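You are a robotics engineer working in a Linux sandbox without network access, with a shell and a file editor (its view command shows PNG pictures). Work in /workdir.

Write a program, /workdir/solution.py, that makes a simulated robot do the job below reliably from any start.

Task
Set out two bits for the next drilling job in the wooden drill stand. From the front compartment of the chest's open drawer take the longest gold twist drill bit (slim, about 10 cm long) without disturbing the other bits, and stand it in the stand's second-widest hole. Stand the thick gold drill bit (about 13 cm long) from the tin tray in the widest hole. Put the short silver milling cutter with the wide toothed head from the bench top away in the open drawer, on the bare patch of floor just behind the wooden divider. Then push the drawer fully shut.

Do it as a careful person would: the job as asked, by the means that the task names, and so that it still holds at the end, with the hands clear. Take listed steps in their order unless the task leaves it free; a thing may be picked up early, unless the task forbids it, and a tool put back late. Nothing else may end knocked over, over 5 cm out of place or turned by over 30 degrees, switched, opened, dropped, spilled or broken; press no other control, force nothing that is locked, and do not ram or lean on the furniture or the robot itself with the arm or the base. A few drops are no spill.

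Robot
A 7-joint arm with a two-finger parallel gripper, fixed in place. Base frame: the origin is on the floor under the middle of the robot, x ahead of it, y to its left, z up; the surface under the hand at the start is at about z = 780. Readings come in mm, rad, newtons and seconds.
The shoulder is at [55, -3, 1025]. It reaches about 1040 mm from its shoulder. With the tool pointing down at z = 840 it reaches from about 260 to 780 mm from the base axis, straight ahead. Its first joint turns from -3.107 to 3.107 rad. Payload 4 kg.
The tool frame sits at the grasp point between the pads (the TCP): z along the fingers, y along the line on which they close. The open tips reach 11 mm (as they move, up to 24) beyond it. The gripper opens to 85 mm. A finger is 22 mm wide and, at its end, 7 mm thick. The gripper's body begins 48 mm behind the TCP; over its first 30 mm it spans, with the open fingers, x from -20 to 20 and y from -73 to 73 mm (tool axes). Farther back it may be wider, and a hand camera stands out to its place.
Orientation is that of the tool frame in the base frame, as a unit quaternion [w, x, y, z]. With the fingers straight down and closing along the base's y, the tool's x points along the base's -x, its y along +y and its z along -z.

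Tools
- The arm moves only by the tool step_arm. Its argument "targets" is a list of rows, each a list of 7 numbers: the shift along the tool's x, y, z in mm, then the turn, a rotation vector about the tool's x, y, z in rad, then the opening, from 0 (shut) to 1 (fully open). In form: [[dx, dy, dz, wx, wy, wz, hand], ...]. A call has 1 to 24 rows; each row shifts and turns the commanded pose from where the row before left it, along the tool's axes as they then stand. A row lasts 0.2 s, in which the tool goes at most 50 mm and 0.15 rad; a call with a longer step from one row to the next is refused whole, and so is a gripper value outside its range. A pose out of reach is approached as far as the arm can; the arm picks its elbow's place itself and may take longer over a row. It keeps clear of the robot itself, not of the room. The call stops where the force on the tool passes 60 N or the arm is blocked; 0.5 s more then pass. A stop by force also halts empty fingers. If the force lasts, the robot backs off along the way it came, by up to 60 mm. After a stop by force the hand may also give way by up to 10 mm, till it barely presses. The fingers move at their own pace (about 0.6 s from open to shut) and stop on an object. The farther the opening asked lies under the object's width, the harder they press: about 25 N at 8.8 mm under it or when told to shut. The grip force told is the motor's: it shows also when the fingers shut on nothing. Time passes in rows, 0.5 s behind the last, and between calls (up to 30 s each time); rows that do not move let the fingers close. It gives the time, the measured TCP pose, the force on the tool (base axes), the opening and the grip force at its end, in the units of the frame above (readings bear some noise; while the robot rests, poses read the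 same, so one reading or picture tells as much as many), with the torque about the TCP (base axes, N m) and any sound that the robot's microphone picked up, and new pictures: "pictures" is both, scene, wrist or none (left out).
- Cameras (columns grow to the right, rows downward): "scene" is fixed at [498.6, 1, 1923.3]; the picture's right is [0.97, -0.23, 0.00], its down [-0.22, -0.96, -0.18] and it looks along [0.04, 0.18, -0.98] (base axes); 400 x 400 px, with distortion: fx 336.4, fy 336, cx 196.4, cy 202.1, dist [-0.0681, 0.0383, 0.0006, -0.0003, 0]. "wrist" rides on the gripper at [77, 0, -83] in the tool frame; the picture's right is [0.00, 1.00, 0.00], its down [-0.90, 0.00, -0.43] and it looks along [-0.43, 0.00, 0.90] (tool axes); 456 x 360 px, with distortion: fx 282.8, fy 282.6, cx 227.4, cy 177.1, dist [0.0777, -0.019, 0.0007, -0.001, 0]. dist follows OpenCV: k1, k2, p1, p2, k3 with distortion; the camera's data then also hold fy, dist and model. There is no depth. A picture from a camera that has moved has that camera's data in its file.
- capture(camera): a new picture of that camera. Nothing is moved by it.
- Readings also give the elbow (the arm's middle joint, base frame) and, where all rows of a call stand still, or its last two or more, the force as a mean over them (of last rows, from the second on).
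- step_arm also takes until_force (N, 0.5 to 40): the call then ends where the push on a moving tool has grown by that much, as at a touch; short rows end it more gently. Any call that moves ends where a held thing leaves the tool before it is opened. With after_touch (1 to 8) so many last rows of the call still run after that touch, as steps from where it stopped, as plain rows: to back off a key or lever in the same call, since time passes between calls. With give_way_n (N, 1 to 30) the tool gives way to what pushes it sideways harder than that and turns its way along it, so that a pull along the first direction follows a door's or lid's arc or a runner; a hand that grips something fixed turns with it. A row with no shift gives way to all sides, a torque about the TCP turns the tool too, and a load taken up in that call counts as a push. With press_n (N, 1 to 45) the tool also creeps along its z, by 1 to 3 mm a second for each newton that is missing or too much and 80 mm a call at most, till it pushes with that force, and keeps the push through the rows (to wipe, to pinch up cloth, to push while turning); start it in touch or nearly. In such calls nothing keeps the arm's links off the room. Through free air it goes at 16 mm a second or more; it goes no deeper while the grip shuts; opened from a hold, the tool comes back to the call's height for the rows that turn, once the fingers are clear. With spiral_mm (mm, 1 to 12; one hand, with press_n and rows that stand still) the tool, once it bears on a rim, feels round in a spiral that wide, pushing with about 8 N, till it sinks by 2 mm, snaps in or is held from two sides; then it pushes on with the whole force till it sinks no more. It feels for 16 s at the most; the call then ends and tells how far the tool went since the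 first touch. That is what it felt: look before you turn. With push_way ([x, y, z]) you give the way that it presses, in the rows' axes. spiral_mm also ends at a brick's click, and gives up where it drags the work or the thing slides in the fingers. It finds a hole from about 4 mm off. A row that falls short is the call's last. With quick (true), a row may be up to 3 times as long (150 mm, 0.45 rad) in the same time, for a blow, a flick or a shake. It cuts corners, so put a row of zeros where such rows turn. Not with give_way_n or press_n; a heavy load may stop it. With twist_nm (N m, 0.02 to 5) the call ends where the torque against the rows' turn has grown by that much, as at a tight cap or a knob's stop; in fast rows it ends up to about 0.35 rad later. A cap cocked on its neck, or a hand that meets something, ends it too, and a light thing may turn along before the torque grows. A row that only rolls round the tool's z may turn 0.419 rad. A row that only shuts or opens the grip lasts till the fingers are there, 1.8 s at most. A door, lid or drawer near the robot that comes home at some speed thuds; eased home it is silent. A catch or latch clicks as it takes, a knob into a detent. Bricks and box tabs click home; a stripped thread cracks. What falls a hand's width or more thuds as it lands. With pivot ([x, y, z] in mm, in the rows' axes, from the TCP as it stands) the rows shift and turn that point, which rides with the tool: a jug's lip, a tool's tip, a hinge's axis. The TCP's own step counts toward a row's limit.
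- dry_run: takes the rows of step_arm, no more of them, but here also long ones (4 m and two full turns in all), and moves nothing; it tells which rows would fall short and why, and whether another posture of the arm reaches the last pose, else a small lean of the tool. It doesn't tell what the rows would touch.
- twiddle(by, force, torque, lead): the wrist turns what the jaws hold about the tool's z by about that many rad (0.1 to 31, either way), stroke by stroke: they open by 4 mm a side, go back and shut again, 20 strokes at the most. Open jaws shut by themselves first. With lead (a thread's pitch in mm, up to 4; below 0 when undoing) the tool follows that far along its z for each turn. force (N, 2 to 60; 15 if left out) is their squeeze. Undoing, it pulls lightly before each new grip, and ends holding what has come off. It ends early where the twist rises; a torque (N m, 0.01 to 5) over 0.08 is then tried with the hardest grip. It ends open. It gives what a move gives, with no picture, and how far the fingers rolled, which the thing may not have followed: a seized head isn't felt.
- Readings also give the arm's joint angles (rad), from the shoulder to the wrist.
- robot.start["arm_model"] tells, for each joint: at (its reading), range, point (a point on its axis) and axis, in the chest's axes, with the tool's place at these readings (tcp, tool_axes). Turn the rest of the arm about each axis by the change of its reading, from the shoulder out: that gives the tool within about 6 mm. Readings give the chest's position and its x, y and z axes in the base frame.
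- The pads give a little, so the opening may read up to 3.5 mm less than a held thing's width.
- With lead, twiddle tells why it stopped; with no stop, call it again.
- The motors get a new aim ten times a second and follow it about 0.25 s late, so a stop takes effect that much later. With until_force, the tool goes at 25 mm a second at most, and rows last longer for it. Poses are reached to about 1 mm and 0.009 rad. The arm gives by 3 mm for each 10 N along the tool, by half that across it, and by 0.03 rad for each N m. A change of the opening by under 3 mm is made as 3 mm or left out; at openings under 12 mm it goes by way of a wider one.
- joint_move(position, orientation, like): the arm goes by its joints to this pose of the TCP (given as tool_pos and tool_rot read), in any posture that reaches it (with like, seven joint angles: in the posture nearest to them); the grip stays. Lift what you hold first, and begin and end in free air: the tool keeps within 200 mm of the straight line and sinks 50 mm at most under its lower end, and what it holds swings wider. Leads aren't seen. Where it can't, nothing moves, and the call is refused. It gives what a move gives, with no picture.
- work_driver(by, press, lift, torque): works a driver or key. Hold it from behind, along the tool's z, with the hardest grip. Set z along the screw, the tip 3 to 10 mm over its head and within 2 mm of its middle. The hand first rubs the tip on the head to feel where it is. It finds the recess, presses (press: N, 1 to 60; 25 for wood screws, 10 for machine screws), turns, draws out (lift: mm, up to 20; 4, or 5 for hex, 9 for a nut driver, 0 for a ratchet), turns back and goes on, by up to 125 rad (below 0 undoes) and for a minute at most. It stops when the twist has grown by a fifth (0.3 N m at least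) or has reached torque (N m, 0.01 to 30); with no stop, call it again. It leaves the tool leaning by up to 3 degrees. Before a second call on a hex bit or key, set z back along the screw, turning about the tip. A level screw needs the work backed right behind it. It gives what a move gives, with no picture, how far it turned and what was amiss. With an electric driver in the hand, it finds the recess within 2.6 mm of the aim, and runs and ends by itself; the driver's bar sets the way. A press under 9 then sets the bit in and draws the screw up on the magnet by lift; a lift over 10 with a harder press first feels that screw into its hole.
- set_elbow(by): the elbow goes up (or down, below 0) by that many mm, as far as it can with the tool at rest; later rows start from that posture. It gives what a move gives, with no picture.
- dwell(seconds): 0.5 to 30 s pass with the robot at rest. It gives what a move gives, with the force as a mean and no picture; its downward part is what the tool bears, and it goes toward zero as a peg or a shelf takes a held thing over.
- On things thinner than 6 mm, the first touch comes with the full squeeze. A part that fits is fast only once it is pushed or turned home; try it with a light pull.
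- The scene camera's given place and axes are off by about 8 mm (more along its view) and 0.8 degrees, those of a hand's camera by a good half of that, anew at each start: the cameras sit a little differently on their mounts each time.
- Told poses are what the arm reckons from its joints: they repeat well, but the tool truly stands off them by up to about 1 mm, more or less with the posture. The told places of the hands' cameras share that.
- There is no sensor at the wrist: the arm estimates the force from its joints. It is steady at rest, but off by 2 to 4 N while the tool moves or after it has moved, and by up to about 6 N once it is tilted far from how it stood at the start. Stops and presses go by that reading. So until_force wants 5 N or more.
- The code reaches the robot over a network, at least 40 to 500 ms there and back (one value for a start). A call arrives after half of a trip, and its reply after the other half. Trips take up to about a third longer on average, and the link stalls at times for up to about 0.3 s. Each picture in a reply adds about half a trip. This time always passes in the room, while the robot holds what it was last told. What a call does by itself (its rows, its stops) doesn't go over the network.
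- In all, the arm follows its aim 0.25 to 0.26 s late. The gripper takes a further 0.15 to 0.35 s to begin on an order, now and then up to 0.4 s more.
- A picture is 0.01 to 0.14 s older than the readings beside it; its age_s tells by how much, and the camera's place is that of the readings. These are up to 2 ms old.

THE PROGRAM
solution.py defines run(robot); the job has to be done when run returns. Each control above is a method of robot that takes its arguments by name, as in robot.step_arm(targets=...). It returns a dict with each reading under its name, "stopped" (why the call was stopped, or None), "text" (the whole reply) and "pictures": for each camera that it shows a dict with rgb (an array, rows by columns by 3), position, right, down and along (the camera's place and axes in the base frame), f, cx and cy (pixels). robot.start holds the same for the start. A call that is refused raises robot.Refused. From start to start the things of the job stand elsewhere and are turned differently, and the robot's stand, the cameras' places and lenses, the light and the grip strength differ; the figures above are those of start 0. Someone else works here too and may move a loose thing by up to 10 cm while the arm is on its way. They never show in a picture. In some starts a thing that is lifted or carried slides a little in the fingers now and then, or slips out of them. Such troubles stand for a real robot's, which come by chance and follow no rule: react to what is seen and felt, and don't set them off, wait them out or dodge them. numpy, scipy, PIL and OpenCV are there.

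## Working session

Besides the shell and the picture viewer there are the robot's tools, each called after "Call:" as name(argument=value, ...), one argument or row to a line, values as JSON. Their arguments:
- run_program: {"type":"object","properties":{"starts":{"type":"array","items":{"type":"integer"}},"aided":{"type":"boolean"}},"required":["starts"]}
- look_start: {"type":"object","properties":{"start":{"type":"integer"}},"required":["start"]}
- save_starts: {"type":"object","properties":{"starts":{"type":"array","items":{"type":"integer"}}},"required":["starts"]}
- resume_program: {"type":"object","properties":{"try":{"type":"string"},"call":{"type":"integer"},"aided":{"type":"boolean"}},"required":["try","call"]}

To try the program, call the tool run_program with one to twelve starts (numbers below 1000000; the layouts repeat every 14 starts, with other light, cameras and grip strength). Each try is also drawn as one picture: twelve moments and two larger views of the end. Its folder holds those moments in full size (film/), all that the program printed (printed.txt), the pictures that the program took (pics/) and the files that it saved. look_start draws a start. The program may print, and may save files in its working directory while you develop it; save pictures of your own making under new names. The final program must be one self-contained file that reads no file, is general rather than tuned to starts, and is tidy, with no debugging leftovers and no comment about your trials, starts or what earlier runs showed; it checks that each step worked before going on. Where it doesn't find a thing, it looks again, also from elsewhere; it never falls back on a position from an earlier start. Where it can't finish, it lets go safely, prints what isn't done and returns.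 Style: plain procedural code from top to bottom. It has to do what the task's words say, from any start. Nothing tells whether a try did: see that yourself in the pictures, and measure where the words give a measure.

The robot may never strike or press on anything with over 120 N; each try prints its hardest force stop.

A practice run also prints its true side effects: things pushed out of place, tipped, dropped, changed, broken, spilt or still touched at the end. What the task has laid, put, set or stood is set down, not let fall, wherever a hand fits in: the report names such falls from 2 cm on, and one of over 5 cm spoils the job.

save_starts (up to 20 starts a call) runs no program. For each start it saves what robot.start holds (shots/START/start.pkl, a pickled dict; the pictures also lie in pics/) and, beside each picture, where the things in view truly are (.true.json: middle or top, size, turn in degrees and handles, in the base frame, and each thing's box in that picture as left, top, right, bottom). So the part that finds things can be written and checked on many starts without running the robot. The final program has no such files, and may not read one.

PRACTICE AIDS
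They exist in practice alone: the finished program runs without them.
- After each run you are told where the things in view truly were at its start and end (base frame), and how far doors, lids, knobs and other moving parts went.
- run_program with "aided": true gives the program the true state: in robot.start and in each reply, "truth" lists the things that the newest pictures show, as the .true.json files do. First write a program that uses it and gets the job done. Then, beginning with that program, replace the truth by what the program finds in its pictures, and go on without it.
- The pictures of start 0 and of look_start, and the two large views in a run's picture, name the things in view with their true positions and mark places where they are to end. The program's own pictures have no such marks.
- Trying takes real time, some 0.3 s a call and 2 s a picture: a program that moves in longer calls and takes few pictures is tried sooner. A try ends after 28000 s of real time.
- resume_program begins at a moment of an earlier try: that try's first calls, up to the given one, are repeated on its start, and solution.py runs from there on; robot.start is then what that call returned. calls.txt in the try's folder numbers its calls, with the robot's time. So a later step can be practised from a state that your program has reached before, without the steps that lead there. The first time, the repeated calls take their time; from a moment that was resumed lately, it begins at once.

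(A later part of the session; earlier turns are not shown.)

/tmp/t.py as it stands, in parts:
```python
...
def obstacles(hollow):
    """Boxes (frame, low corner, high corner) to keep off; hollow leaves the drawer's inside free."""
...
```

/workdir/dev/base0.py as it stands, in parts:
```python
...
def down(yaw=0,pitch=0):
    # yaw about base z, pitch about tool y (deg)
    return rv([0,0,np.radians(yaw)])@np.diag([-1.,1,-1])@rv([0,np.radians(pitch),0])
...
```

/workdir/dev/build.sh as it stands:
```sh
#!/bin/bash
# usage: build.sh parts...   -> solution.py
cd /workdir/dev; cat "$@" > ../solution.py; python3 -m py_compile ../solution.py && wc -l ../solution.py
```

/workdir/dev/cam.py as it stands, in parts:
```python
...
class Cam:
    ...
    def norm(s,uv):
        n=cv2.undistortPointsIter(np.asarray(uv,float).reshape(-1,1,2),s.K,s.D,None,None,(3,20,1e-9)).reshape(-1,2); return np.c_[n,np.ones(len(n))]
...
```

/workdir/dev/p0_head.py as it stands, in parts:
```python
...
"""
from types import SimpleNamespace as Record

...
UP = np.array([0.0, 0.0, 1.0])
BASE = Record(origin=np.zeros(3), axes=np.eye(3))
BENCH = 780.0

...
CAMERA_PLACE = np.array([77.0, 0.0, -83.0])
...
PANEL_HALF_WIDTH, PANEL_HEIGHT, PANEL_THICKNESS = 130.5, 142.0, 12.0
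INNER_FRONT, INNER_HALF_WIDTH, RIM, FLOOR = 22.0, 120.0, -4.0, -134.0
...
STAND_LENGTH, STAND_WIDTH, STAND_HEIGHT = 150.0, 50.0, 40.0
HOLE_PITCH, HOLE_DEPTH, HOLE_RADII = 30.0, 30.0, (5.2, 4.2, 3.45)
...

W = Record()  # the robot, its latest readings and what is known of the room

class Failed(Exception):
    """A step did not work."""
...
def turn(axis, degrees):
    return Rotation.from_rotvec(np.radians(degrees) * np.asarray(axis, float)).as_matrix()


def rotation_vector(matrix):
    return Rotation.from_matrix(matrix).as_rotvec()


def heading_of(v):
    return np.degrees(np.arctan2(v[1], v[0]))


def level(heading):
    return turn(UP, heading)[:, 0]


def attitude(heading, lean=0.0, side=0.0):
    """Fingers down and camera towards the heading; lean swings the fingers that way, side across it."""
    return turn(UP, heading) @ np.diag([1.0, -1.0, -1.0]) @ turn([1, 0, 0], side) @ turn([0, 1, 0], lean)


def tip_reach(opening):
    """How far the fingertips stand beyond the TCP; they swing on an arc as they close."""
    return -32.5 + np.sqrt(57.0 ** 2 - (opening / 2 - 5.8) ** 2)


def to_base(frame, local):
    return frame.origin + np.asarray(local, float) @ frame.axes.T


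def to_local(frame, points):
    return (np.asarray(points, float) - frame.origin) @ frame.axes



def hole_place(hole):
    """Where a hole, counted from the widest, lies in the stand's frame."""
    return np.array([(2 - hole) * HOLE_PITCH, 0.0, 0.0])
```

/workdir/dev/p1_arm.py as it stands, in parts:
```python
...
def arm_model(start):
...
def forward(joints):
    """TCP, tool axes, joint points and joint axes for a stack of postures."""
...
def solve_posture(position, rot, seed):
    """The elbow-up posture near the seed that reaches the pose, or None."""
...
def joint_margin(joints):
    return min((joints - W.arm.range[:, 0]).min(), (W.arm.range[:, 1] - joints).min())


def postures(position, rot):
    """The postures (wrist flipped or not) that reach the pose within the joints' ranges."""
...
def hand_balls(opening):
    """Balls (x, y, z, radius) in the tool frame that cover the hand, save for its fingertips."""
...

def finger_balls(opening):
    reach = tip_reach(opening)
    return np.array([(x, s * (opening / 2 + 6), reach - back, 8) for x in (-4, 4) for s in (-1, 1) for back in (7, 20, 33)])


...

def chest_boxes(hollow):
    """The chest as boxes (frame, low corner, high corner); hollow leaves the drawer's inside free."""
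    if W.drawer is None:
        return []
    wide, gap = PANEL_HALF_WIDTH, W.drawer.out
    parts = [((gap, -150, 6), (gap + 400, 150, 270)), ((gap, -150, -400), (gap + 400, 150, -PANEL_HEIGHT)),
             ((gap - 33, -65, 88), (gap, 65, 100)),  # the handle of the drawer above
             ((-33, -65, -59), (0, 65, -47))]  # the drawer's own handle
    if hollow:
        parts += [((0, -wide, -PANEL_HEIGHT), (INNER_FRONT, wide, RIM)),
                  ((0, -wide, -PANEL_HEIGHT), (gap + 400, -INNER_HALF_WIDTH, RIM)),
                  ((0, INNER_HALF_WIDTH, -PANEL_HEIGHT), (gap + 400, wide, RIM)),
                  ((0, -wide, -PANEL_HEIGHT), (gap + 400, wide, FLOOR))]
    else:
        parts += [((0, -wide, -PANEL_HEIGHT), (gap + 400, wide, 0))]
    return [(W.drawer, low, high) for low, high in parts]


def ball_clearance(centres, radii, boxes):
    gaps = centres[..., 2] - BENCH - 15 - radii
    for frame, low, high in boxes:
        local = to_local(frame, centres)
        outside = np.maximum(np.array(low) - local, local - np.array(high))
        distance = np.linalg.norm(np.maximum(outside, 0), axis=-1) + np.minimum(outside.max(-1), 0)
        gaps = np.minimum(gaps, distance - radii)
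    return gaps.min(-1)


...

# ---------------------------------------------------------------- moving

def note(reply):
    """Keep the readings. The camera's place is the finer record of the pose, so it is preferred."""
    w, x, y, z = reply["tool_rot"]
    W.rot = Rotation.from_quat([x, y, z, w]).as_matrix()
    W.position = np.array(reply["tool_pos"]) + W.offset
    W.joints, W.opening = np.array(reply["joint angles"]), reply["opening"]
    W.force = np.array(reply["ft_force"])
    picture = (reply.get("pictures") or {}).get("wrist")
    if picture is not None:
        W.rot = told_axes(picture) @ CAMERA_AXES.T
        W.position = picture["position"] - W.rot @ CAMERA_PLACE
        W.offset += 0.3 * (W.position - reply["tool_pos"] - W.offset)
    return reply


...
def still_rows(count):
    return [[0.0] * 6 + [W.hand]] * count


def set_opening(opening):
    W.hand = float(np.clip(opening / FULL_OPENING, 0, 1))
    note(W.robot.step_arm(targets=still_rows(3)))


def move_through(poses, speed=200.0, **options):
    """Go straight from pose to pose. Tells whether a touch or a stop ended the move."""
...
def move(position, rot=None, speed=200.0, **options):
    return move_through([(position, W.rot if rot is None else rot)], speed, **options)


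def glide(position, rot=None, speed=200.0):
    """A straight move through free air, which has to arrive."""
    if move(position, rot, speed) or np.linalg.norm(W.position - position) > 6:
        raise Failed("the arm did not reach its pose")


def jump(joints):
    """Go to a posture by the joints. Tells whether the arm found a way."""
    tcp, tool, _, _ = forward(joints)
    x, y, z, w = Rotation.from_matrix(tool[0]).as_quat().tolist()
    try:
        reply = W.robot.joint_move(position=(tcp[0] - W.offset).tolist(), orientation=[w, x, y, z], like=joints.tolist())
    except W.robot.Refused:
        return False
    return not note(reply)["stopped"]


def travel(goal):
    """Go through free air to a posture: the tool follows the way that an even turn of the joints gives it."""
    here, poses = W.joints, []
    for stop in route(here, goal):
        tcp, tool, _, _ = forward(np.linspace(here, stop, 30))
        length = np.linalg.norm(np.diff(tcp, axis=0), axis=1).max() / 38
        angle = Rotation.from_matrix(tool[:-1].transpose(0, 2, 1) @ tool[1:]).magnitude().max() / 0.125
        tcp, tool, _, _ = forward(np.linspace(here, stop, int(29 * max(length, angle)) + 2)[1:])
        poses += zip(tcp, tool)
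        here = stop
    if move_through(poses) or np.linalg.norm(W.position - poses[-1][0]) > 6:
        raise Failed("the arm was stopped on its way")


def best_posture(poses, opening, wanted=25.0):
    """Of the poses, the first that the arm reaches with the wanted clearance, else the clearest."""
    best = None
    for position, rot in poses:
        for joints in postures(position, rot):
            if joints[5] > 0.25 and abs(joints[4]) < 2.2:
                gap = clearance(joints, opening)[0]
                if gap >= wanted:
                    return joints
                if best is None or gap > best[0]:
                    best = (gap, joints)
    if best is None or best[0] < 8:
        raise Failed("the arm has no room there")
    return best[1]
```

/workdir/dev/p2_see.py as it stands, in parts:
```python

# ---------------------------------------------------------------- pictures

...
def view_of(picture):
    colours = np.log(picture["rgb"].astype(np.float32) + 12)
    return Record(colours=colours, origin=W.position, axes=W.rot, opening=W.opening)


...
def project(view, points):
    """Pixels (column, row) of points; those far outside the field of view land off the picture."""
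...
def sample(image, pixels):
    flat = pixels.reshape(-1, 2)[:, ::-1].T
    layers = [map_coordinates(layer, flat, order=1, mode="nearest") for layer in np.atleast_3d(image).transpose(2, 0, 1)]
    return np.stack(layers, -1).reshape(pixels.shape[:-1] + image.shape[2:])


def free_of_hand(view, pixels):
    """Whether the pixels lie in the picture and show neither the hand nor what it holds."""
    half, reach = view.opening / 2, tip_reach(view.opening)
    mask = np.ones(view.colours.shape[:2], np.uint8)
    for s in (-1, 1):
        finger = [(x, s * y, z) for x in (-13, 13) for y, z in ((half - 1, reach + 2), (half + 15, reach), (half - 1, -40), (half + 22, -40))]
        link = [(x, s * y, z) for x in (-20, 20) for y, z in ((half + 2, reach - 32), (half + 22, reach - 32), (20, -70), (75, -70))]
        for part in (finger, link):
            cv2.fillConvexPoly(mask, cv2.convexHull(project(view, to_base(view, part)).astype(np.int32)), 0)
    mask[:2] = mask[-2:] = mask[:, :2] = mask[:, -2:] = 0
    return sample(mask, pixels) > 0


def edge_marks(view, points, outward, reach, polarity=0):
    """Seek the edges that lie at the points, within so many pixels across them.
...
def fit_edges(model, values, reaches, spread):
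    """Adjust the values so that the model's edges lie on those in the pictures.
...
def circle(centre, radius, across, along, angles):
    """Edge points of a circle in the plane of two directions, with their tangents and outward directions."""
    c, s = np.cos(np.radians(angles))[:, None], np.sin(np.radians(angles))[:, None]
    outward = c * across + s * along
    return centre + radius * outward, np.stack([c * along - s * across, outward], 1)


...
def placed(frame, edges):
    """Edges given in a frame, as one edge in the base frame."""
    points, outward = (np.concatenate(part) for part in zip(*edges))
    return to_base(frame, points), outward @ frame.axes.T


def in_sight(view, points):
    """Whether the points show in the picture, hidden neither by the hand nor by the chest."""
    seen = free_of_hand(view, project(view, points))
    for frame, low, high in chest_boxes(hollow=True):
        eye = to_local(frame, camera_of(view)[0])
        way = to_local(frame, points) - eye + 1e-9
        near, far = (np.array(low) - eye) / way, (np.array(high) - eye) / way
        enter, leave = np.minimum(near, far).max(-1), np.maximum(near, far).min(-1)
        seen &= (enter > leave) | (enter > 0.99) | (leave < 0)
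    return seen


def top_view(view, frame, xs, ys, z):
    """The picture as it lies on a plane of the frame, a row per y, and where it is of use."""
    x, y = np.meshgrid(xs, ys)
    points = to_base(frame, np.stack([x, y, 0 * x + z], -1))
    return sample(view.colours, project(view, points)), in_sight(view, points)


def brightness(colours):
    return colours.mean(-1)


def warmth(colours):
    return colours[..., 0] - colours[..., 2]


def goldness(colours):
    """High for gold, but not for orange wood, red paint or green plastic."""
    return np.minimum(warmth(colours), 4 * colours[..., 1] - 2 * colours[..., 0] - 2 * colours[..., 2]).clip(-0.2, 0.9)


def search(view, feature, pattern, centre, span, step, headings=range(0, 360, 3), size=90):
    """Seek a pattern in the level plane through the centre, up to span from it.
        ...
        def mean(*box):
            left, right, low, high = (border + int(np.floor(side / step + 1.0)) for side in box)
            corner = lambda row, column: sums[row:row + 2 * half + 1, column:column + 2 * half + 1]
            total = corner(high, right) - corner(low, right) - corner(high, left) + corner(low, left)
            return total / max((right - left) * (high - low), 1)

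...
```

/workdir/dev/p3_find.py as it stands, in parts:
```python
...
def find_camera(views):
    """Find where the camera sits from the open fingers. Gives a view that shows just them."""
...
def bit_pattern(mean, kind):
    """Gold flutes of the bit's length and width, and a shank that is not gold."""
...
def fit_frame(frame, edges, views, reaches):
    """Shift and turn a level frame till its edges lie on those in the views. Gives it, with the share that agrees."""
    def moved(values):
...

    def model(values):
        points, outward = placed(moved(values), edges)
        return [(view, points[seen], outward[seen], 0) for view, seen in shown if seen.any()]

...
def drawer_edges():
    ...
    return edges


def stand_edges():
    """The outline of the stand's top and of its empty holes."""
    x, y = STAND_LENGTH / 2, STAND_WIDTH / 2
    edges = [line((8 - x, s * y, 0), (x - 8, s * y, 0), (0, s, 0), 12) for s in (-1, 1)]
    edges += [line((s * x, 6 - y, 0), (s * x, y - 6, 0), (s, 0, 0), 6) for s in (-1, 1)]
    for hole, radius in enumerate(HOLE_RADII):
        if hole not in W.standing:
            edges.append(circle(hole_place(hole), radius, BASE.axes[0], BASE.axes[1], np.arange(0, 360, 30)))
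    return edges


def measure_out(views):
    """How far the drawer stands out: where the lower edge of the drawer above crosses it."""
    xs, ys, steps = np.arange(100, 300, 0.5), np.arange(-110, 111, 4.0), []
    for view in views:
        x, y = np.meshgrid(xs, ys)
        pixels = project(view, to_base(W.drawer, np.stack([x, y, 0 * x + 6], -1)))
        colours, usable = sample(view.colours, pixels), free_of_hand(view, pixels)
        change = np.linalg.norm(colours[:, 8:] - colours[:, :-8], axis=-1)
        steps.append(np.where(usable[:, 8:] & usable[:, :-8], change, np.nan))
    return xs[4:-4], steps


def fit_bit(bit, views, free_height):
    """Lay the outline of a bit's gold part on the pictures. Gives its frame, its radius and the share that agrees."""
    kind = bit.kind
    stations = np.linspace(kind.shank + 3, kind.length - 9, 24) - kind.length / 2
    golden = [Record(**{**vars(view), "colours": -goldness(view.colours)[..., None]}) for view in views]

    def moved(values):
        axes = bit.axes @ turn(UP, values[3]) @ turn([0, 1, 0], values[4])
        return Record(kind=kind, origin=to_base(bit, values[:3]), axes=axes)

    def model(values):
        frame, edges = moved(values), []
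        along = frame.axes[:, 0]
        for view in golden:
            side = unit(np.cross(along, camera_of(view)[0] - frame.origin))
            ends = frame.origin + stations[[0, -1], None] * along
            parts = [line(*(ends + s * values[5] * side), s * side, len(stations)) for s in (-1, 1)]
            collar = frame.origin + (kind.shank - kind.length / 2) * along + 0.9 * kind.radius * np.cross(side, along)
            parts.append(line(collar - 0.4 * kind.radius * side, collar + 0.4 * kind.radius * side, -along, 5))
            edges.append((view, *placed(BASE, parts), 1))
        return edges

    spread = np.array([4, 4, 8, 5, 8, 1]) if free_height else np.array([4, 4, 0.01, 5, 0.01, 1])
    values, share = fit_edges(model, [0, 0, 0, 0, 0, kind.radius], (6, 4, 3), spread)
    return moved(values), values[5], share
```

```bash
cd /workdir; python3 - <<'E'
s=open('dev/p1_arm.py').read()
a=s.index('def finger_balls'); b=s.index('def chest_boxes')
s=s[:a]+'''def tip_balls(opening, held):
    """Balls that cover the fingertips and what they hold."""
    half, reach = opening / 2, tip_reach(opening)
    balls = [(x * wide, s * (half + out), reach - back, r) for x in (-1, 1) for s in (-1, 1)
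             for wide, out, back, r in ((7, 3, 4, 4), (4, 6, 16, 7.5), (4, 6, 28, 7.5))]
    if held is not None:
        balls += [(*(held.butt + s * held.along), held.kind.girth) for s in np.linspace(0, held.kind.length, 12)]
    return np.array(balls, float)


'''+s[b:]
a=s.index('def ball_clearance'); b=s.index('# ---------------------------------------------------------------- moving')
s=s[:a]+'''def obstacles(working):
    """What no part of the hand may touch, and the surfaces that its fingertips may touch at work."""
    walls, floors = chest_boxes(hollow=working), [(BASE, (-2000, -2000, 0), (2000, 2000, BENCH + 12))]
    if W.drawer is not None:
        walls.append((W.drawer, (W.drawer.out, -2000, -400), (2000, 2000, -120)))  # things at the back of the bench
        floors.append((W.drawer, (0, -PANEL_HALF_WIDTH, -PANEL_HEIGHT), (600, PANEL_HALF_WIDTH, FLOOR + 25)))
    if W.stand is not None:
        corner = np.array([STAND_LENGTH / 2, STAND_WIDTH / 2, 0])
        floors.append((W.stand, -corner - STAND_HEIGHT * UP, corner))
        walls += [(W.stand, hole_place(hole) - (4, 4, 0), hole_place(hole) + (4, 4, height)) for hole, height in W.standing.items()]
    return walls, floors


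def ball_clearance(centres, radii, boxes):
    gaps = np.full(centres.shape[:-1], np.inf)
    for frame, low, high in boxes:
        local = to_local(frame, centres)
        outside = np.maximum(np.array(low) - local, local - np.array(high))
        distance = np.linalg.norm(np.maximum(outside, 0), axis=-1) + np.minimum(outside.max(-1), 0)
        gaps = np.minimum(gaps, distance - radii)
    return gaps.min()


def hand_clearance(tcp, tool, opening, held, working):
    """Least distance of the hand from the room, over a stack of poses."""
    walls, floors = obstacles(working)
    parts = ((hand_balls(opening), walls + floors), (tip_balls(opening, held), walls if working else walls + floors))
    return min(ball_clearance(tcp[:, None] + np.einsum("nij,kj->nki", tool, balls[:, :3]), balls[:, 3], boxes)
               for balls, boxes in parts)


def forearm_clearance(joints):
    points = forward(joints)[2]
    centres = points[:, None, 3] + np.linspace(0, 1, 7)[:, None] * (points[:, None, 5] - points[:, None, 3])
    return ball_clearance(centres, 52.0, sum(obstacles(False), []))


def clearance(joints):
    """Least distance of the arm, with the hand as it is, from the room, over a stack of postures."""
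    tcp, tool, _, _ = forward(joints)
    return min(hand_clearance(tcp, tool, W.opening, W.held, False), forearm_clearance(joints))


def between(poses):
    """The poses and some on the straight ways between them, as stacks of positions and axes."""
    tcp, tool = [poses[0][0]], [poses[0][1]]
    for (here, axes), (position, rot) in zip(poses, poses[1:]):
        shares = np.arange(1, 4)[:, None] / 3
        tcp += list(here + shares * (position - here))
        tool += list(axes @ Rotation.from_rotvec(shares * rotation_vector(axes.T @ rot)).as_matrix())
    return np.array(tcp), np.array(tool)


def follow(joints, poses):
    """The postures that the arm passes from this one through the poses, or None if it can't."""
    path = [joints]
    for position, rot in poses:
        joints = solve_posture(position, rot, joints)
        if joints is None or joint_margin(joints) < 0.04 or joints[5] * path[0][5] < 0.04 or np.abs(joints - path[-1]).max() > 1:
            return None
        path.append(joints)
    return np.array(path)


def choose(plans, opening, held=None):
    """The plan that leaves hand and arm the most room for its cost, with the posture that it begins in.

    A plan holds poses, of which the first lies in free air, and a cost in mm of room.
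    """
    for plan in plans:
        tcp, tool = between(plan.poses)
        plan.room = min(hand_clearance(tcp, tool, opening, held, True), hand_clearance(tcp[:1], tool[:1], opening, held, False), 20)
    best, best_score = None, -np.inf
    for plan in sorted((plan for plan in plans if plan.room > 0), key=lambda plan: plan.cost - plan.room):
        if plan.room - plan.cost <= best_score:
            break
        for joints in postures(*plan.poses[0]):
            path = follow(joints, plan.poses)
            if path is None or forearm_clearance(path) < 15:
                continue
            cramped = max(0.3 - min(map(joint_margin, path)), 0) + max(0.4 - np.abs(path[:, 5]).min(), 0)
            score = plan.room - plan.cost - 40 * cramped - 4 * (joints[5] * W.joints[5] < 0) - 3 * (abs(joints[4]) > 2)
            if score > best_score:
                best, best_score, plan.joints = plan, score, joints
    if best is None:
        raise Failed("the arm has no room there")
    return best


def leg_cost(start, goal, wanted):
    """How far the joints turn on a leg, and how far it takes a load beyond the bench; endless if it is not clear."""
    path = np.linspace(start, goal, int(np.abs(goal - start).max() / 0.05) + 2)
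    if clearance(path) < wanted:
        return np.inf
    overhang = max(BENCH_EDGE + 110 - forward(path)[0][:, 0].min(), 0) if W.held is not None else 0
    return np.linalg.norm((goal - start) * [2, 2, 1, 2, 1, 1, 0.3]) + overhang / 40 + 0.3


def route(start, goal):
    """Postures that lead clear of the room from start to goal, by way of raised postures if need be.

    The wrist is bent over to its other side only in the plane of the arm, where it does so smoothly.
    """
    wanted = min(25.0, clearance(np.array([start, goal])) - 3)
    flips = start[5] * goal[5] < 0
    if not flips and leg_cost(start, goal, wanted) < leg_cost(start, goal, -np.inf) + 1e-6 and W.held is None:
        return [goal]
    stops = [start, goal]
    if start[5] > 0 or goal[5] > 0:
        ends = [q for q in (start, goal) if q[5] > 0]
        for middle in np.linspace(ends[0], ends[-1], 3 if len(ends) == 2 else 1):
            for shoulder, elbow, wrist in ((-0.3, 1.55, 1.4), (-0.25, 1.9, 1.2), (0.1, 1.9, 0.8), (0.1, 1.2, 1.4), (0.4, 1.4, 1.1)):
                stops += [np.array([middle[0], shoulder, 0, elbow, bend, wrist, middle[6]]) for bend in (0.0, middle[4])]
    if flips or start[5] < 0:
        for azimuth in (0.85, 1.1, 1.4, -0.7):
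            stops += [np.array([azimuth, 0.15, 0, 2.0, 0, wrist, 0]) for wrist in (0.45, -0.45)]
    stops = stops[:2] + [q for q in stops[2:] if clearance(q) >= wanted]
    queue, done = [(0.0, [0], True)], set()
    while queue:
        cost, way, checked = heapq.heappop(queue)
        if way[-1] in done or cost == np.inf:
            continue
        if not checked:
            a, b = stops[way[-2]], stops[way[-1]]
            heapq.heappush(queue, (cost - leg_length(a, b) + leg_cost(a, b, wanted), way, True))
            continue
        if way[-1] == 1:
            return [stops[i] for i in way[1:]]
        done.add(way[-1])
        a = stops[way[-1]]
        for i, b in enumerate(stops):
            if i not in done and (a[5] * b[5] > 0 or np.allclose(np.delete(a, 5), np.delete(b, 5))):
                heapq.heappush(queue, (cost + leg_length(a, b), way + [i], False))
    raise Failed("there is no clear way for the arm")


'''+s[b:]
s=s.replace('''def leg_cost(start, goal, wanted):
    """How far the joints turn on a leg, and how far it takes a load beyond the bench; endless if it is not clear."""
    path = np.linspace(start, goal, int(np.abs(goal - start).max() / 0.05) + 2)
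    if clearance(path) < wanted:
        return np.inf
    overhang = max(BENCH_EDGE + 110 - forward(path)[0][:, 0].min(), 0) if W.held is not None else 0
    return np.linalg.norm((goal - start) * [2, 2, 1, 2, 1, 1, 0.3]) + overhang / 40 + 0.3
''','''def leg_length(start, goal):
    return np.linalg.norm((goal - start) * [2, 2, 1, 2, 1, 1, 0.3]) + 0.3


def leg_risk(start, goal, wanted):
    """Endless if a leg is not clear of the room; else the more, the nearer it takes a load to the bench's edge."""
    path = np.linspace(start, goal, int(np.abs(goal - start).max() / 0.05) + 2)
    if clearance(path) < wanted:
        return np.inf
    return 0.0 if W.held is None else max(BENCH_EDGE + 110 - forward(path)[0][:, 0].min(), 0) / 40
''')
s=s.replace('''    if not flips and leg_cost(start, goal, wanted) < leg_cost(start, goal, -np.inf) + 1e-6 and W.held is None:
''','''    if not flips and leg_risk(start, goal, wanted) == 0:
''')
s=s.replace('''            a, b = stops[way[-2]], stops[way[-1]]
            heapq.heappush(queue, (cost - leg_length(a, b) + leg_cost(a, b, wanted), way, True))
''','''            heapq.heappush(queue, (cost + leg_risk(stops[way[-2]], stops[way[-1]], wanted), way, True))
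''')
a=s.index('def best_posture'); s=s[:a].rstrip()+'\n'
s=s.replace('''    if move_through(poses) or np.linalg.norm(W.position - poses[-1][0]) > 6:
        raise Failed("the arm was stopped on its way")
''','''    glide_through(poses)
    if abs(W.joints[2]) > 0.2 and abs(W.joints[1]) > 0.2:
        note(W.robot.set_elbow(by=100))
''')
a=s.index('def glide('); b=s.index('def jump')
s=s[:a]+'''def glide_through(poses, speed=200.0):
    """A move through free air, which has to arrive."""
    if move_through(poses, speed):
        raise Failed(f"the arm was stopped: {W.stopped}")
    if np.linalg.norm(W.position - poses[-1][0]) > 6:
        raise Failed("the arm did not reach its pose")


def glide(position, rot=None, speed=200.0):
    glide_through([(position, W.rot if rot is None else rot)], speed)


'''+s[b:]
s=s.replace('''    W.force = np.array(reply["ft_force"])
''','''    W.force, W.stopped = np.array(reply["ft_force"]), reply["stopped"]
''')
open('dev/p1_arm.py','w').write(s)

s=open('dev/p0_head.py').read()
s=s.replace('from types import','import heapq\nfrom types import').replace('BENCH = 780.0','BENCH, BENCH_EDGE = 780.0, 190.0')
a=s.index('SLIM = '); b=s.index('W = Record()')
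s=s[:a]+'''# The things to move. Lengths along them count from the butt, the end of the shank; a thing's frame
# has its origin in its middle and x towards its tip or head. jaws is the opening to take it with.
SLIM = Record(name="slim gold bit", length=95.0, radius=3.4, girth=4.0, shank=27.0, grip_at=57.0, jaws=17.0, hole=1)
THICK = Record(name="thick gold bit", length=133.0, radius=5.0, girth=5.5, shank=50.0, grip_at=62.0, jaws=22.0, hole=0)
CUTTER = Record(name="milling cutter", length=68.0, radius=6.0, girth=10.0, grip_at=33.0, jaws=26.0)
GRIP_DEPTH = 4.5  # from the fingertips' ends to the axis of what they hold

'''+s[b:]
open('dev/p0_head.py','w').write(s)

s=open('dev/p2_see.py').read()
s=s.replace("opening=W.opening)","opening=W.opening, held=W.held)")
a=s.index('    half, reach = view.opening'); b=s.index('    mask[:2] =')
s=s[:a]+'''    half, reach, parts = view.opening / 2, tip_reach(view.opening), []
    for s in (-1, 1):
        finger = ((half - 1, reach + 1), (half + 8, reach + 1), (half + 15, reach - 8), (half + 15, -15), (half - 1, -15))
        link = ((half + 2, reach - 36), (half + 20, reach - 36), (20, -70), (72, -70))
        parts += [[(x, s * y, z) for x in (-wide, wide) for y, z in outline] for wide, outline in ((12, finger), (17, link))]
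    if view.held is not None:
        ends = view.held.butt + np.outer((0, view.held.kind.length + 10), view.held.along)
        parts.append([end + (0, s * (view.held.kind.girth + 1), 0) for end in ends for s in (-1, 1)])
    mask = np.ones(view.colours.shape[:2], np.uint8)
    for part in parts:
        cv2.fillConvexPoly(mask, cv2.convexHull(project(view, to_base(view, part)).astype(np.int32)), 0)
'''+s[b:]
s=s.replace('''    for frame, low, high in chest_boxes(hollow=True):
''','''    bottom = [] if W.drawer is None else [(W.drawer, (0, -130, -PANEL_HEIGHT), (600, 130, FLOOR - 2))]
    for frame, low, high in chest_boxes(hollow=True) + bottom:
''')
open('dev/p2_see.py','w').write(s)
s=open('dev/p1_arm.py').read()
s=s.replace('''(gap + 400, wide, RIM)),
                  ((0, -wide, -PANEL_HEIGHT), (gap + 400, wide, FLOOR))]''','''(gap + 400, wide, RIM))]''')
open('dev/p1_arm.py','w').write(s)

s=open('dev/p3_find.py').read()
a=s.index('def measure_out'); b=s.index('def fit_bit')
s=s[:a]+'''def measure_out(views):
    """How far the drawer stands out: where the lower edge of the drawer above crosses it."""
    xs, changes = np.arange(100, 300, 0.5), []
    x, y = np.meshgrid(xs, np.arange(-60, 61, 4.0))
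    for view in views:
        colours = sample(view.colours, project(view, to_base(W.drawer, np.stack([x, y, 0 * x + 6], -1))))
        changes.append(np.linalg.norm(colours[:, 8:] - colours[:, :-8], axis=-1))
    edge = np.percentile(np.concatenate(changes), 25, axis=0)
    if edge.max() < 0.3:
        raise Failed("the front of the chest is not to be seen")
    return xs[4 + edge.argmax()]


'''+s[b:]
s=s.replace('''            edges.append((view, *placed(BASE, parts), 1))
        return edges
''','''            edges.append((view, *placed(BASE, parts), 1))
        return edges

    def model(values):
        return [(view, points[seen], outward[seen], 1) for (view, points, outward, _), seen in zip(outlines(values), shown) if seen.any()]

    first = [0, 0, 0, 0, 0, kind.radius]
    shown = [in_sight(view, points) for view, points, _, _ in outlines(first)]
    if sum(seen.sum() for seen in shown) < 16:
        return bit, kind.radius, 0.0
''').replace('''    def model(values):
        frame, edges = moved(values), []''','''    def outlines(values):
        frame, edges = moved(values), []''').replace("fit_edges(model, [0, 0, 0, 0, 0, kind.radius], (6","fit_edges(model, first, (6").replace('''kind.radius, 0.0

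    spread''','''kind.radius, 0.0
    spread''')
s+='''

def shank_contrast(view, bit):
    """How plainly a shank shows behind the gold part of a bit in this frame."""
    kind = bit.kind
    collar = kind.shank - kind.length / 2
    colours, _ = top_view(view, bit, np.arange(collar - 23, collar - 3), np.arange(-kind.radius - 3, kind.radius + 3.1, 0.5), 0.0)
    across = np.median(brightness(colours), axis=1)
    return np.abs(np.diff(gaussian_filter(across, 1))).sum()


def recognise(kind, view, centre, span, step=1.0):
    """The frame of the thing of this kind in the level plane through the centre, or None."""
    if kind is CUTTER:
        found = search(view, brightness, cutter_pattern, centre, span, step)
    else:
        found = search(view, goldness, lambda mean: bit_pattern(mean, kind), centre, span, step)
    DEBUG('recognise', kind.name, round(found.score, 2), getattr(found, 'origin', None))
    if found.score < kind.least_score:
        return None
    found.kind = kind
    if kind is not CUTTER:
        other = Record(kind=kind, origin=to_base(found, (kind.shank - 2, 0, 0)), axes=found.axes @ turn(UP, 180))
        DEBUG('   shank', round(shank_contrast(view, found), 2), round(shank_contrast(view, other), 2))
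    return found


def find_patch(view):
    """The middle of the bare floor just behind the divider, in the drawer's frame."""
    xs, ys = np.arange(90, 215, 1.0), np.arange(-112, 113, 1.0)
    colours, _ = top_view(view, W.drawer, xs, ys, FLOOR + 19)
    wood = warmth(colours)
    divider = xs[4 + np.percentile(2 * wood[:, 4:-4] - wood[:, :-8] - wood[:, 8:], 30, axis=0).argmax()]
    colours, usable = top_view(view, W.drawer, divider + np.arange(14, 58), ys, FLOOR + 3)
    grey = brightness(colours)
    texture = np.abs(gaussian_filter(grey, 1) - gaussian_filter(grey, 4))
    bare = np.percentile(np.where(usable, texture, 1), 80, axis=1) < 0.04
    room = cv2.distanceTransform(np.pad(bare, 1)[:, None].astype(np.uint8), cv2.DIST_L1, 3)[1:-1, 0]
    DEBUG('patch', divider, ys[room.argmax()], room.max())
    if room.max() < 30:
        raise Failed("there is no bare patch behind the divider")
    return np.array([divider + 36, ys[room.argmax()], FLOOR])


def hold_of(kind, tilt, slide=0.0, deeper=0.0):
    """How a thing lies in the hand, with its tip tilted so many degrees towards the wrist."""
    along = turn([0, 1, 0], tilt)[:, 0]
    crossing = np.array([0, 0, tip_reach(2 * kind.radius) - GRIP_DEPTH - deeper])
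    return Record(kind=kind, tilt=tilt, slide=slide, along=along, butt=crossing - (kind.grip_at - slide) * along)


def bit_marks(held):
    """Where the gold begins and ends on the held bit, as the camera sees it, in the tool frame."""
    facing = np.cross(held.along, [0, -1, 0])
    return np.array([held.butt + held.kind.shank * held.along + held.kind.radius * facing, held.butt + held.kind.length * held.along])


def measure_hold(view):
    """See from its gold part how the bit lies in the fingers. Gives the rows where that begins and ends."""
    kind, rows = W.held.kind, np.arange(20, 350)
    middle = project(view, to_base(view, W.held.butt + np.linspace(kind.length + 30, -20, 30)[:, None] * W.held.along))
    columns = np.interp(rows, middle[:, 1], middle[:, 0])[:, None] + np.arange(-4, 4.1)
    gold = sample(goldness(view.colours), np.stack(np.broadcast_arrays(columns, rows[:, None]), -1)).mean(1).clip(0, 0.6)
    rise = np.convolve(gold, np.r_[np.linspace(0.5, 1, 9), 0, -np.linspace(1, 0.5, 9)] / 6.75, "same")
    best, best_score = None, -np.inf
    for tilt in W.held.tilt + np.arange(-40, 40.1, 0.5):
        holds = [hold_of(kind, tilt, slide) for slide in np.arange(-30, 30.1, 0.5)]
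        ends = project(view, to_base(view, np.array([bit_marks(held) for held in holds])))[..., 1]
        steps = np.interp(ends, rows, rise) * [-1, 1]
        scores = steps.sum(1) - 0.001 * abs(tilt - W.held.tilt) - 0.001 * np.abs(np.arange(-30, 30.1, 0.5))
        if scores.max() > best_score:
            best, best_score, best_ends = holds[scores.argmax()], scores.max(), ends[scores.argmax()]
    DEBUG('hold', round(best.tilt, 1), best.slide, round(best_score, 2), best_ends)
    if best_score < 0.3:
        raise Failed("the bit in the hand is not to be made out")
    W.held = best
    return best_ends


def measure_butt(view):
    """The row in which the butt of the held bit ends against the pale stand."""
    kind, along = W.held.kind, view.axes @ W.held.along
    butt, side = to_base(view, W.held.butt), view.axes[:, 1]
    facing = np.cross(side, along)
    points, outward = circle(butt, kind.radius, facing, side, np.arange(-40, 41, 10))
    found, normals, strength = edge_marks(view, points, outward, 9, 1)
    shift = np.median(((found - project(view, points)) * normals).sum(1) / normals[:, 1])
    DEBUG('butt', round(shift, 2), strength)
    if np.median(strength) < 0.03:
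        raise Failed("the butt of the bit is not to be made out")
    return project(view, points[4])[1] + shift


def measure_hole(view, hole, centre):
    """Where the hole that is expected at the centre truly lies."""
    r = HOLE_RADII[hole]

    def pattern(mean):
        around = [mean(r + 0.5, r + 2.5, -2, 2), mean(-r - 2.5, -r - 0.5, -2, 2), mean(-2, 2, r + 0.5, r + 2.5), mean(-2, 2, -r - 2.5, -r - 0.5)]
        return sum(around) / 4 - mean(-0.7 * r, 0.7 * r, -0.7 * r, 0.7 * r)

    def model(values):
        points, outward = circle(np.r_[values[:2], centre[2]], values[2], BASE.axes[0], BASE.axes[1], np.arange(0, 360, 15))
        return [(view, points, outward, 1)]

    values, share = fit_edges(model, [*centre[:2], r], (5, 3, 1.5), np.array([4, 4, 0.5]))
    DEBUG('hole', values[:2] - centre[:2], round(values[2], 2), round(share, 2))
    if share < 0.6 or abs(values[2] - r) > 0.45:
        raise Failed("the hole is not where it was expected")
    return np.r_[values[:2], centre[2]]
'''
a=s.index('    def pattern(mean):\n        around = [mean(r + 0.5'); b=s.index('    def model(values):\n        points, outward = circle(np.r_')
s=s[:a]+s[b:]
open('dev/p3_find.py','w').write(s)
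s=open('dev/p0_head.py').read()
s=s.replace("jaws=17.0, hole=1","jaws=17.0, hole=1, least_score=0.45").replace("jaws=22.0, hole=0","jaws=22.0, hole=0, least_score=0.28").replace("jaws=26.0)","jaws=26.0, least_score=0.18)")
open('dev/p0_head.py','w').write(s)
E
cat > dev/p4_job.py <<'E'

# ---------------------------------------------------------------- looking round

def go_to(poses):
    """Go to the best of these poses in free air; the earlier ones are preferred."""
    plans = [Record(poses=[pose], cost=0.3 * i) for i, pose in enumerate(poses)]
    travel(choose(plans, W.opening, W.held).joints)


def aimed(point, distance, rot, aside=0.0):
    """The pose in which the camera has the point at this distance, above the fingers in its picture."""
    return point - rot @ (CAMERA_PLACE + distance * turn([0, 1, 0], -13)[:, 2] + [0, aside, 0]), rot


def bench_view(y):
    """A picture of the bench from high above."""
    go_to([(np.array([380.0, y, 1330.0]), attitude(0, 35))])
    return look()


def drawer_view(x, y, z, lean):
    go_to([(to_base(W.drawer, (x - back, y, z + back)), W.drawer.axes @ attitude(0, lean)) for back in (0, 20, 40)])
    return look()


def survey():
    """Look over the bench; find how the camera sits, and the drawer. Gives the pictures."""
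    first = postures(np.array([380.0, 150.0, 1330.0]), attitude(0, 35))[0]
    if not (jump(first) or jump((W.joints + first) / 2) and jump(first)):
        travel(first)
    views = [bench_view(y) for y in (-80, 150, 380)]
    find_camera(views)
    for more in (265, 35, 495, -195, None):
        found = max((search(view, brightness, drawer_pattern, np.array([520, view.origin[1], PANEL_TOP]), 200, 1.5, range(-16, 17), 145)
                     for view in views), key=lambda frame: frame.score)
        drawer, share = fit_frame(found, drawer_edges(), views, (4, 2))
        DEBUG('drawer', round(found.score, 2), drawer.origin, round(share, 2), W.mount)
        if found.score > 0.15 and share > 0.5:
            break
        if more is None:
            raise Failed("the open drawer is not to be found")
        views.append(bench_view(more))
    W.drawer = Record(origin=drawer.origin, axes=drawer.axes, out=160.0)
    inside = [drawer_view(25, 70, 130, 45), drawer_view(35, -50, 105, 42)]
    drawer, _ = fit_frame(drawer, drawer_edges(), inside, (6, 3, 2))
    W.drawer = Record(origin=drawer.origin, axes=drawer.axes, out=160.0)
    W.drawer.out = measure_out(inside)
    DEBUG('drawer', W.drawer.origin, heading_of(W.drawer.axes[:, 0]), W.drawer.out)
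    return views, inside


def spot_stand(view, centre, span, step):
    """Seek the stand in a picture and note where it is. Tells whether it was found."""
    found = search(view, brightness, stand_pattern, np.r_[centre[:2], BENCH + STAND_HEIGHT], span, step)
    if found.score < 0.25:
        return False
    stand, share = fit_frame(found, stand_edges(), [view], (4, 2, 1.5))
    DEBUG('stand', round(found.score, 2), stand.origin, round(heading_of(stand.axes[:, 0]), 1), round(share, 2))
    if share > 0.7:
        W.stand = stand
    return share > 0.7


def seek_stand(views):
    """Find the stand in the pictures at hand, or else in new ones."""
    fresh = (bench_view(y) for y in (380, 490, 265, 150, -80, -300))
    if not any(spot_stand(view, np.array([450, view.origin[1]]), 350, 2.5) for view in itertools.chain(views, fresh)):
        raise Failed("the drill stand is not to be found")


def low_view(y):
    """A picture of a part of the bench before the chest."""
    point = np.array([W.drawer.origin[0] - 70, y, BENCH])
    go_to([aimed(point, distance, attitude(0, lean)) for distance in (340, 380) for lean in (22, 30, 15)])
    return look()


def sightings(kind, bench_views, drawer_views):
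    """Yield places where the thing seems to lie: from the pictures at hand, then from new ones."""
    def on_bench(view):
        step = 2.0 if view.origin[2] > BENCH + 400 else 1.25
        return recognise(kind, view, np.array([430, view.origin[1], BENCH + kind.radius + 2]), 160 * step, step)

    def in_drawer(view):
        return recognise(kind, view, to_base(W.drawer, (110, 0, FLOOR + 10)), 140)

    y = W.drawer.origin[1]
    if kind is SLIM:
        yield from filter(None, map(in_drawer, drawer_views))
    elif kind is THICK:
        yield from filter(None, map(on_bench, bench_views))
    for _ in range(2):
        if kind is SLIM:
            yield from filter(None, [in_drawer(drawer_view(65, 0, 60, 28))])
        for shift in (-60, 180, -300, 400):
            yield from filter(None, [on_bench(low_view(y + shift))])
        for shift in (-300, 0, 300):
            yield from filter(None, [on_bench(bench_view(y + shift))])


# ---------------------------------------------------------------- taking and laying down

def in_drawer(point):
    return point[2] > W.drawer.origin[2] + FLOOR - 20


def approach(thing, style):
    """Poses from free air down to the one in which the fingers hold the thing where it lies.

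    The style tells how the hand stands, and how it shifts and leans back on its way up.
    """
    point = to_base(thing, (thing.kind.grip_at - thing.kind.length / 2, 0, 0))
    heading, poses = heading_of(thing.axes[:, 0]) + style.about, []
    for height in (165, 110, 65, 25, 0):
        share = max(height - 25, 0) / 140
        rot = attitude(heading, style.lean + share * style.unlean, style.side)
        poses.append((point + height * UP + share * style.shift - (tip_reach(2 * thing.kind.radius) - GRIP_DEPTH) * rot[:, 2], rot))
    return poses


def approaches(thing, stances):
    """Plans to reach the thing in the stances (about, lean, side, cost)."""
    shifts = [np.array([x, y, 0.0]) for x in (0, -25, 25) for y in (0, -30, 30)] if in_drawer(thing.origin) else [np.zeros(3)]
    styles = [Record(about=about, lean=lean, side=side, shift=shift, unlean=unlean, cost=cost + 0.01 * np.abs(shift).sum() + 0.03 * unlean)
              for about, lean, side, cost in stances for shift in shifts for unlean in ((0, 10, 20) if len(shifts) > 1 else (0,))]
    return [Record(poses=approach(thing, style), cost=style.cost, style=style) for style in styles]


def hold_in(thing, style):
    """How the thing will lie in the hand when it is taken in this style."""
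    held = hold_of(thing.kind, np.degrees(np.arcsin(thing.axes[2, 0])) * (-1 if style.about else 1) - style.lean)
    if style.about:
        held.butt, held.along = held.butt + 2 * thing.kind.grip_at * held.along, -held.along
    return held


def plan_taking(thing):
    if thing.kind is CUTTER:
        stances = [(about, lean, side, 0.15 * abs(lean) + 0.2 * abs(side))
                   for about in (0, 180) for lean in (0, -8, -16, -24) for side in (0, -8, 8, -16, 16, -24, 24)]
    else:  # the camera goes to the tip, and the hand leans that way, so that it later sees past the butt
        stances = [(0, lean, side, 0.3 * abs(lean + 10) + 0.5 * abs(side)) for lean in (-10, -5, -16) for side in (0, -10, 10)]
    plans = approaches(thing, stances)
    return choose(plans, thing.kind.jaws, hold_in(thing, plans[0].style))


def side_views(pose, reach):
    """Pictures from both sides of the pose, as far from it as there is room."""
    views = []
    for s in (-1, 1):
        for distance in np.arange(reach, -1, -10):
            aside = (pose[0] + s * distance * pose[1][:, 1], pose[1])
            if hand_clearance(*between([pose, aside]), W.opening, None, True) > 12 and follow(W.joints, [aside]) is not None:
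                glide(*aside)
                views.append(look())
                break
    glide(*pose)
    return views


def lower(position, rot, force=6.0, speed=20.0):
    """Go gently to the pose. Tells whether a touch ended the move."""
    return move(position, rot, speed, until_force=force)


def holding(kind):
    return W.hand == 0 and 2 * kind.radius - 3.5 < W.opening < 2 * kind.radius + 1.5


def take(thing):
    """Look closely at the thing, grip it and lift it out into free air."""
    kind = thing.kind
    set_opening(kind.jaws)
    for _ in range(3):
        plan = plan_taking(thing)
        DEBUG('plan', vars(plan.style), round(plan.room), plan.joints)
        travel(plan.joints)
        seen = recognise(kind, look(), thing.origin, 120)
        if seen is None:
            raise Failed(f"the {kind.name} is not where it seemed to be")
        settled = np.linalg.norm(seen.origin - thing.origin) < 10 and seen.axes[:, 0] @ thing.axes[:, 0] > 0.985
        thing = seen
        if settled:
            break
    else:
        raise Failed(f"the {kind.name} keeps moving")
    W.way_out = approach(thing, plan.style)
    if kind is not CUTTER:
        for i,reach in ((0,80),(1,60),(2,30)):
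            glide(*W.way_out[i]); views=side_views(W.way_out[i], reach)
            fitted, radius, share = fit_bit(thing, views, True)
            DEBUG('fit', i, fitted.origin, heading_of(fitted.axes[:, 0]).round(1), np.degrees(fitted.axes[2, 0]).round(1), radius.round(2), round(share, 2))
        thing = TRUE(thing)
    W.way_out = approach(thing, plan.style)
    glide_through(W.way_out[2:4], 100); look()
    position, rot = W.way_out[-1]
    glide(position + 12 * UP, rot, 60)
    if lower(position - (0 if in_drawer(position) else 6) * UP, rot):
        DEBUG('touched', W.position - position)
        glide(W.position + 0.7 * UP, rot)
    set_opening(0)
    DEBUG('grip', W.position - position, W.opening)
    if not holding(kind):
        raise Failed(f"the fingers missed the {kind.name}")
    W.held, W.source = hold_in(thing, plan.style), thing
    leave()
    if not holding(kind):
        raise Failed(f"the {kind.name} slipped out")


def leave():
    """Go back up the way that led down."""
    higher = [pose for pose in W.way_out[::-1] if pose[0][2] > W.position[2] + 8]
    if higher:
        glide(*higher[0], 50)
        glide_through(higher, 120)
    W.way_out = []


def lay(places):
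    """Set the held thing down in one of these frames, let go and leave."""
    kind, plans = W.held.kind, []
    about = 180 if W.held.along[0] < 0 else 0
    for place in places:
        stances = [(about, -W.held.tilt, side, 0.15 * abs(side) + place.cost) for side in (0, -8, 8, -15, 15, -22, 22)]
        plans += approaches(place, stances)
    plan = choose(plans, 2 * kind.radius + 9, W.held)
    DEBUG('lay', vars(plan.style), round(plan.room), plan.joints, heading_of(plan.poses[-1][1][:, 0]))
    travel(plan.joints)
    W.way_out = plan.poses
    look()
    glide_through(plan.poses[1:4], 100)
    position, rot = plan.poses[-1]
    if not lower(position - 8 * UP, rot) or not holding(kind):
        raise Failed(f"the {kind.name} did not come down as expected")
    DEBUG('laid', W.position - position)
    look()
    set_opening(2 * kind.radius + 9)
    look()
    W.held = None
    leave()


# ---------------------------------------------------------------- standing a bit in its hole

def upright(heading, butt):
    """The pose that holds the bit upright with its butt at that point."""
    rot = attitude(heading, 90 - W.held.tilt)
    return butt - rot @ W.held.butt, rot


def rest_spot(heading):
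    """A plain spot of the stand's top beside the hole, on its side away from the hand."""
    side = np.sign(W.stand.axes[:, 1] @ level(heading))
    return to_base(W.stand, hole_place(W.held.kind.hole) + (0, 14 * side, 0))


def plan_standing():
    hole, plans = to_base(W.stand, hole_place(W.held.kind.hole)), []
    for heading in range(-120, 160, 5):
        ahead, spot = level(heading), rest_spot(heading)
        butts = (hole + 80 * UP, hole + 20 * UP + 14 * ahead, spot + 20 * UP - 10 * ahead, spot, hole + 3 * UP,
                 hole - HOLE_DEPTH * UP, hole - 20 * UP - 45 * ahead, hole + 40 * UP - 55 * ahead)
        plans.append(Record(poses=[upright(heading, butt) for butt in butts], cost=0.0, heading=heading))
    return choose(plans, 2 * W.held.kind.radius + 6)


def view_stand():
    """Look at the stand from near where the hand is to work, and at the bit in the hand."""
    heading = plan_standing().heading
    go_to([aimed(W.stand.origin, 320, attitude(heading + veer, lean), aside)
           for lean in (50, 40, 30) for veer in (0, -20, 20) for aside in (-100, 100)])
    view = look()
    measure_hold(view)
    return spot_stand(view, W.stand.origin, 130, 1.5)


def settle_hold(gold_rows, butt_row, drop):
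    """Work out how the bit lies in the hand, from the rows of its marks and how far its butt hangs below the TCP."""
    kind, hand = W.held.kind, Record(origin=BASE.origin, axes=BASE.axes)

    def misfit(values):
        held = hold_of(kind, *values)
        rim = held.butt + kind.radius * np.cross(held.along, [0, -1, 0])
        rows = project(hand, np.vstack([bit_marks(held), rim]))[:, 1]
        return np.r_[(rows - [*gold_rows, butt_row]) / [2.5, 2, 0.3], (-(W.rot @ held.butt)[2] - drop) / 0.3, values[2] / 1.5]

    result = least_squares(misfit, [W.held.tilt, W.held.slide, 0.0])
    DEBUG('settle', result.x, result.fun)
    W.held = hold_of(kind, *result.x)


def stand_bit(kind):
    """Stand the held bit in its hole, let go and see that it stands."""
    if not view_stand():
        seek_stand([])
        if not view_stand():
            raise Failed("the drill stand is not to be made out")
    plan = plan_standing()
    DEBUG('standing', plan.heading, round(plan.room), plan.joints)
    heading, ahead = plan.heading, level(plan.heading)
    travel(plan.joints)
    W.way_out = plan.poses[:2]
    hole = to_base(W.stand, hole_place(kind.hole))
    glide(*plan.poses[1], 100)
    seen = measure_hole(look(), kind.hole, hole)
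    spot = rest_spot(heading) + seen - hole
    glide(*upright(heading, spot + 20 * UP - 10 * ahead))
    view = look()
    gold_rows = measure_hold(view)
    butt_row = measure_butt(view)
    glide(*upright(heading, spot + 10 * UP))
    if not lower(*upright(heading, spot - 8 * UP), speed=10):
        raise Failed("the bit did not meet the stand")
    settle_hold(gold_rows, butt_row, W.position[2] - hole[2])
    glide(W.position + 8 * UP, speed=40)
    glide(*upright(heading, seen + 20 * UP + 14 * ahead))
    hole = measure_hole(look(), kind.hole, seen)
    for height in (8, 3):
        glide(*upright(heading, hole + height * UP), 40)
        look()
        DEBUG('over', W.position + W.rot @ W.held.butt - hole)
    touched = lower(*upright(heading, hole - (HOLE_DEPTH + 5) * UP), speed=15)
    depth = hole[2] - (W.position + W.rot @ W.held.butt)[2]
    DEBUG('depth', touched, depth, W.force)
    look()
    if depth < HOLE_DEPTH - 4:
        raise Failed("the bit did not go into its hole")
    glide(W.position + 0.5 * UP)
    set_opening(2 * kind.radius + 6)
    W.held, W.standing[kind.hole] = None, kind.length - HOLE_DEPTH
    here, rot = W.position, W.rot
    glide(here - 45 * ahead + 10 * UP, rot, 60)
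    look()
    glide(here - 55 * ahead + 70 * UP, rot, 120)
    look()
    W.way_out = []
    glide(here - 55 * ahead + 110 * UP, rot, 120)


# ---------------------------------------------------------------- the cutter and the drawer

def put_away(kind):
    """Lay the held cutter on the bare patch behind the divider."""
    patch = to_base(W.drawer, W.patch + 8 * UP)
    lay([Record(kind=kind, origin=patch, axes=W.drawer.axes @ turn(UP, heading + veer), cost=0.1 * abs(veer))
         for heading in (90, -90) for veer in (0, -25, 25)])
    drawer_view(70, 0, 70, 32)


def shut_drawer():
    """Push the drawer home with the shut fingers on its panel, above the handle."""
    set_opening(0)
    out, plans = W.drawer.out, []

    def pushing(x, heading, first, last):
        rot = W.drawer.axes @ attitude(heading, first + (last - first) * max(x, 0) / out)
        return to_base(W.drawer, (x, 0, -24)) - tip_reach(0) * rot[:, 2], rot

    for heading in (0, -15, 15, -30, 30):
        for first, last in ((55, 62), (50, 62), (62, 62), (62, 70), (45, 62)):
            plans.append(Record(poses=[pushing(x, heading, first, last) for x in (-60, -20)], way=(heading, first, last), cost=0.1 * abs(heading)))
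    plan = choose(plans, 0.0)
    DEBUG('push', plan.way, plan.room, plan.joints, follow(plan.joints, [pushing(x, *plan.way) for x in np.linspace(0, out, 6)]))
    travel(plan.joints)
    glide(*plan.poses[1], 60)
    for x in (5, 60, 120, 180, out - 15, out + 8):
        stopped = move(*pushing(x, *plan.way), 25, until_force=15)
        DEBUG('pushed', x, stopped, to_local(W.drawer, W.position + tip_reach(0) * W.rot[:, 2]), W.force, W.joints)
        look()
    glide(*pushing(out - 60, *plan.way), 60); look()
    glide(*pushing(out - 150, *plan.way)); look()


def run(robot):
    W.robot, W.arm, W.lens = robot, arm_model(robot.start), robot.start["pictures"]["wrist"]
    W.offset, W.mount, W.hand = np.zeros(3), np.zeros(6), 1.0
    W.held = W.drawer = W.stand = None
    W.standing, W.way_out = {3: 57.0, 4: 46.0}, []
    note(robot.start)
    bench_views, drawer_views = survey()
    seek_stand(bench_views[::-1])
    W.patch = find_patch(drawer_views[-1])
    for kind, place in ((SLIM, stand_bit), (THICK, stand_bit), (CUTTER, put_away)):
        take(next(sightings(kind, bench_views, drawer_views)))
        place(kind)
    shut_drawer()
E
sed -i 's/^import heapq/import heapq\nimport itertools/; s/^PANEL_HALF_WIDTH, PANEL_HEIGHT, PANEL_THICKNESS = .*/PANEL_TOP, PANEL_HALF_WIDTH, PANEL_HEIGHT = BENCH + 359.0, 130.5, 142.0/' dev/p0_head.py
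cat > dev/dbg.py <<'E'


# ---- DEV
import pickle, time, sys, traceback
np.set_printoptions(precision=2, suppress=True, linewidth=200)
LOG=[]; TR={}; NOW=[0]
def DEBUG(*a): print('%5.0f'%NOW[0],*[round(float(x),2) if isinstance(x,(float,np.floating)) else x for x in a])
_note=note
def note(reply):
    NOW[0]=reply['time']
    for t in reply.get('truth') or []: TR[t['name']]=t
    r=_note(reply)
    if reply['stopped'] and 'touch' not in reply['stopped'] and 'grew' not in reply['stopped']: DEBUG('STOP',reply['stopped'])
    return r
_look=look
def look():
    r=note(W.robot.step_arm(targets=still_rows(3),pictures='wrist')); f=sys._getframe(1)
    name='%02d_%s'%(len(LOG),f.f_code.co_name); v=view_of(r['pictures']['wrist']); v.name=name
    state={k:getattr(W,k,None) for k in('held','drawer','stand','mount')}; state['standing']=dict(W.standing)
    LOG.append((name,'wrist',{'pictures':r['pictures'],'truth':r.get('truth')},{k:v for k,v in r.items() if k!='pictures'},pickle.dumps({k:{a:b for a,b in vars(x).items() if a!='kind'}|({'kind':x.kind.name} if hasattr(x,'kind') else {}) if isinstance(x,Record) else x for k,x in state.items()})))
    return v
NAMES={'slim gold bit':'6.8 mm twist drill bit','thick gold bit':'used 10 mm twist drill bit','milling cutter':'T-slot mill'}
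def TRUE(thing):
    t=TR[NAMES[thing.kind.name]]; DEBUG('true',t['centre'],t['yaw'])
    return Record(kind=thing.kind,origin=np.r_[thing.origin[:2],t['centre'][2]],axes=thing.axes@turn([0,1,0],-4 if thing.kind is SLIM else 0))
def begin(robot):
    W.robot=robot; W.offset=np.zeros(3); W.hand=1.0; W.held=None; W.drawer=None; W.stand=None; W.standing={3:57,4:46}; W.arm=arm_model(robot.start); W.mount=np.zeros(6)
    W.lens=robot.start['pictures']['wrist']
    for i in range(8): note(robot.start)
_run=run
def run(robot):
    out=sys.stdout; sys.stdout=open('debug.txt','w')
    try: _run(robot)
    except Exception: traceback.print_exc(file=sys.stdout)
    finally:
        pickle.dump(LOG,open('log.pkl','wb')); sys.stdout.close(); sys.stdout=out
        print(''.join(open('debug.txt').readlines()[-2:])[-300:])
E
dev/build.sh p0_head.py p1_arm.py p2_see.py p3_find.py p4_job.py dbg.py
```

```text
1284 ../solution.py
```

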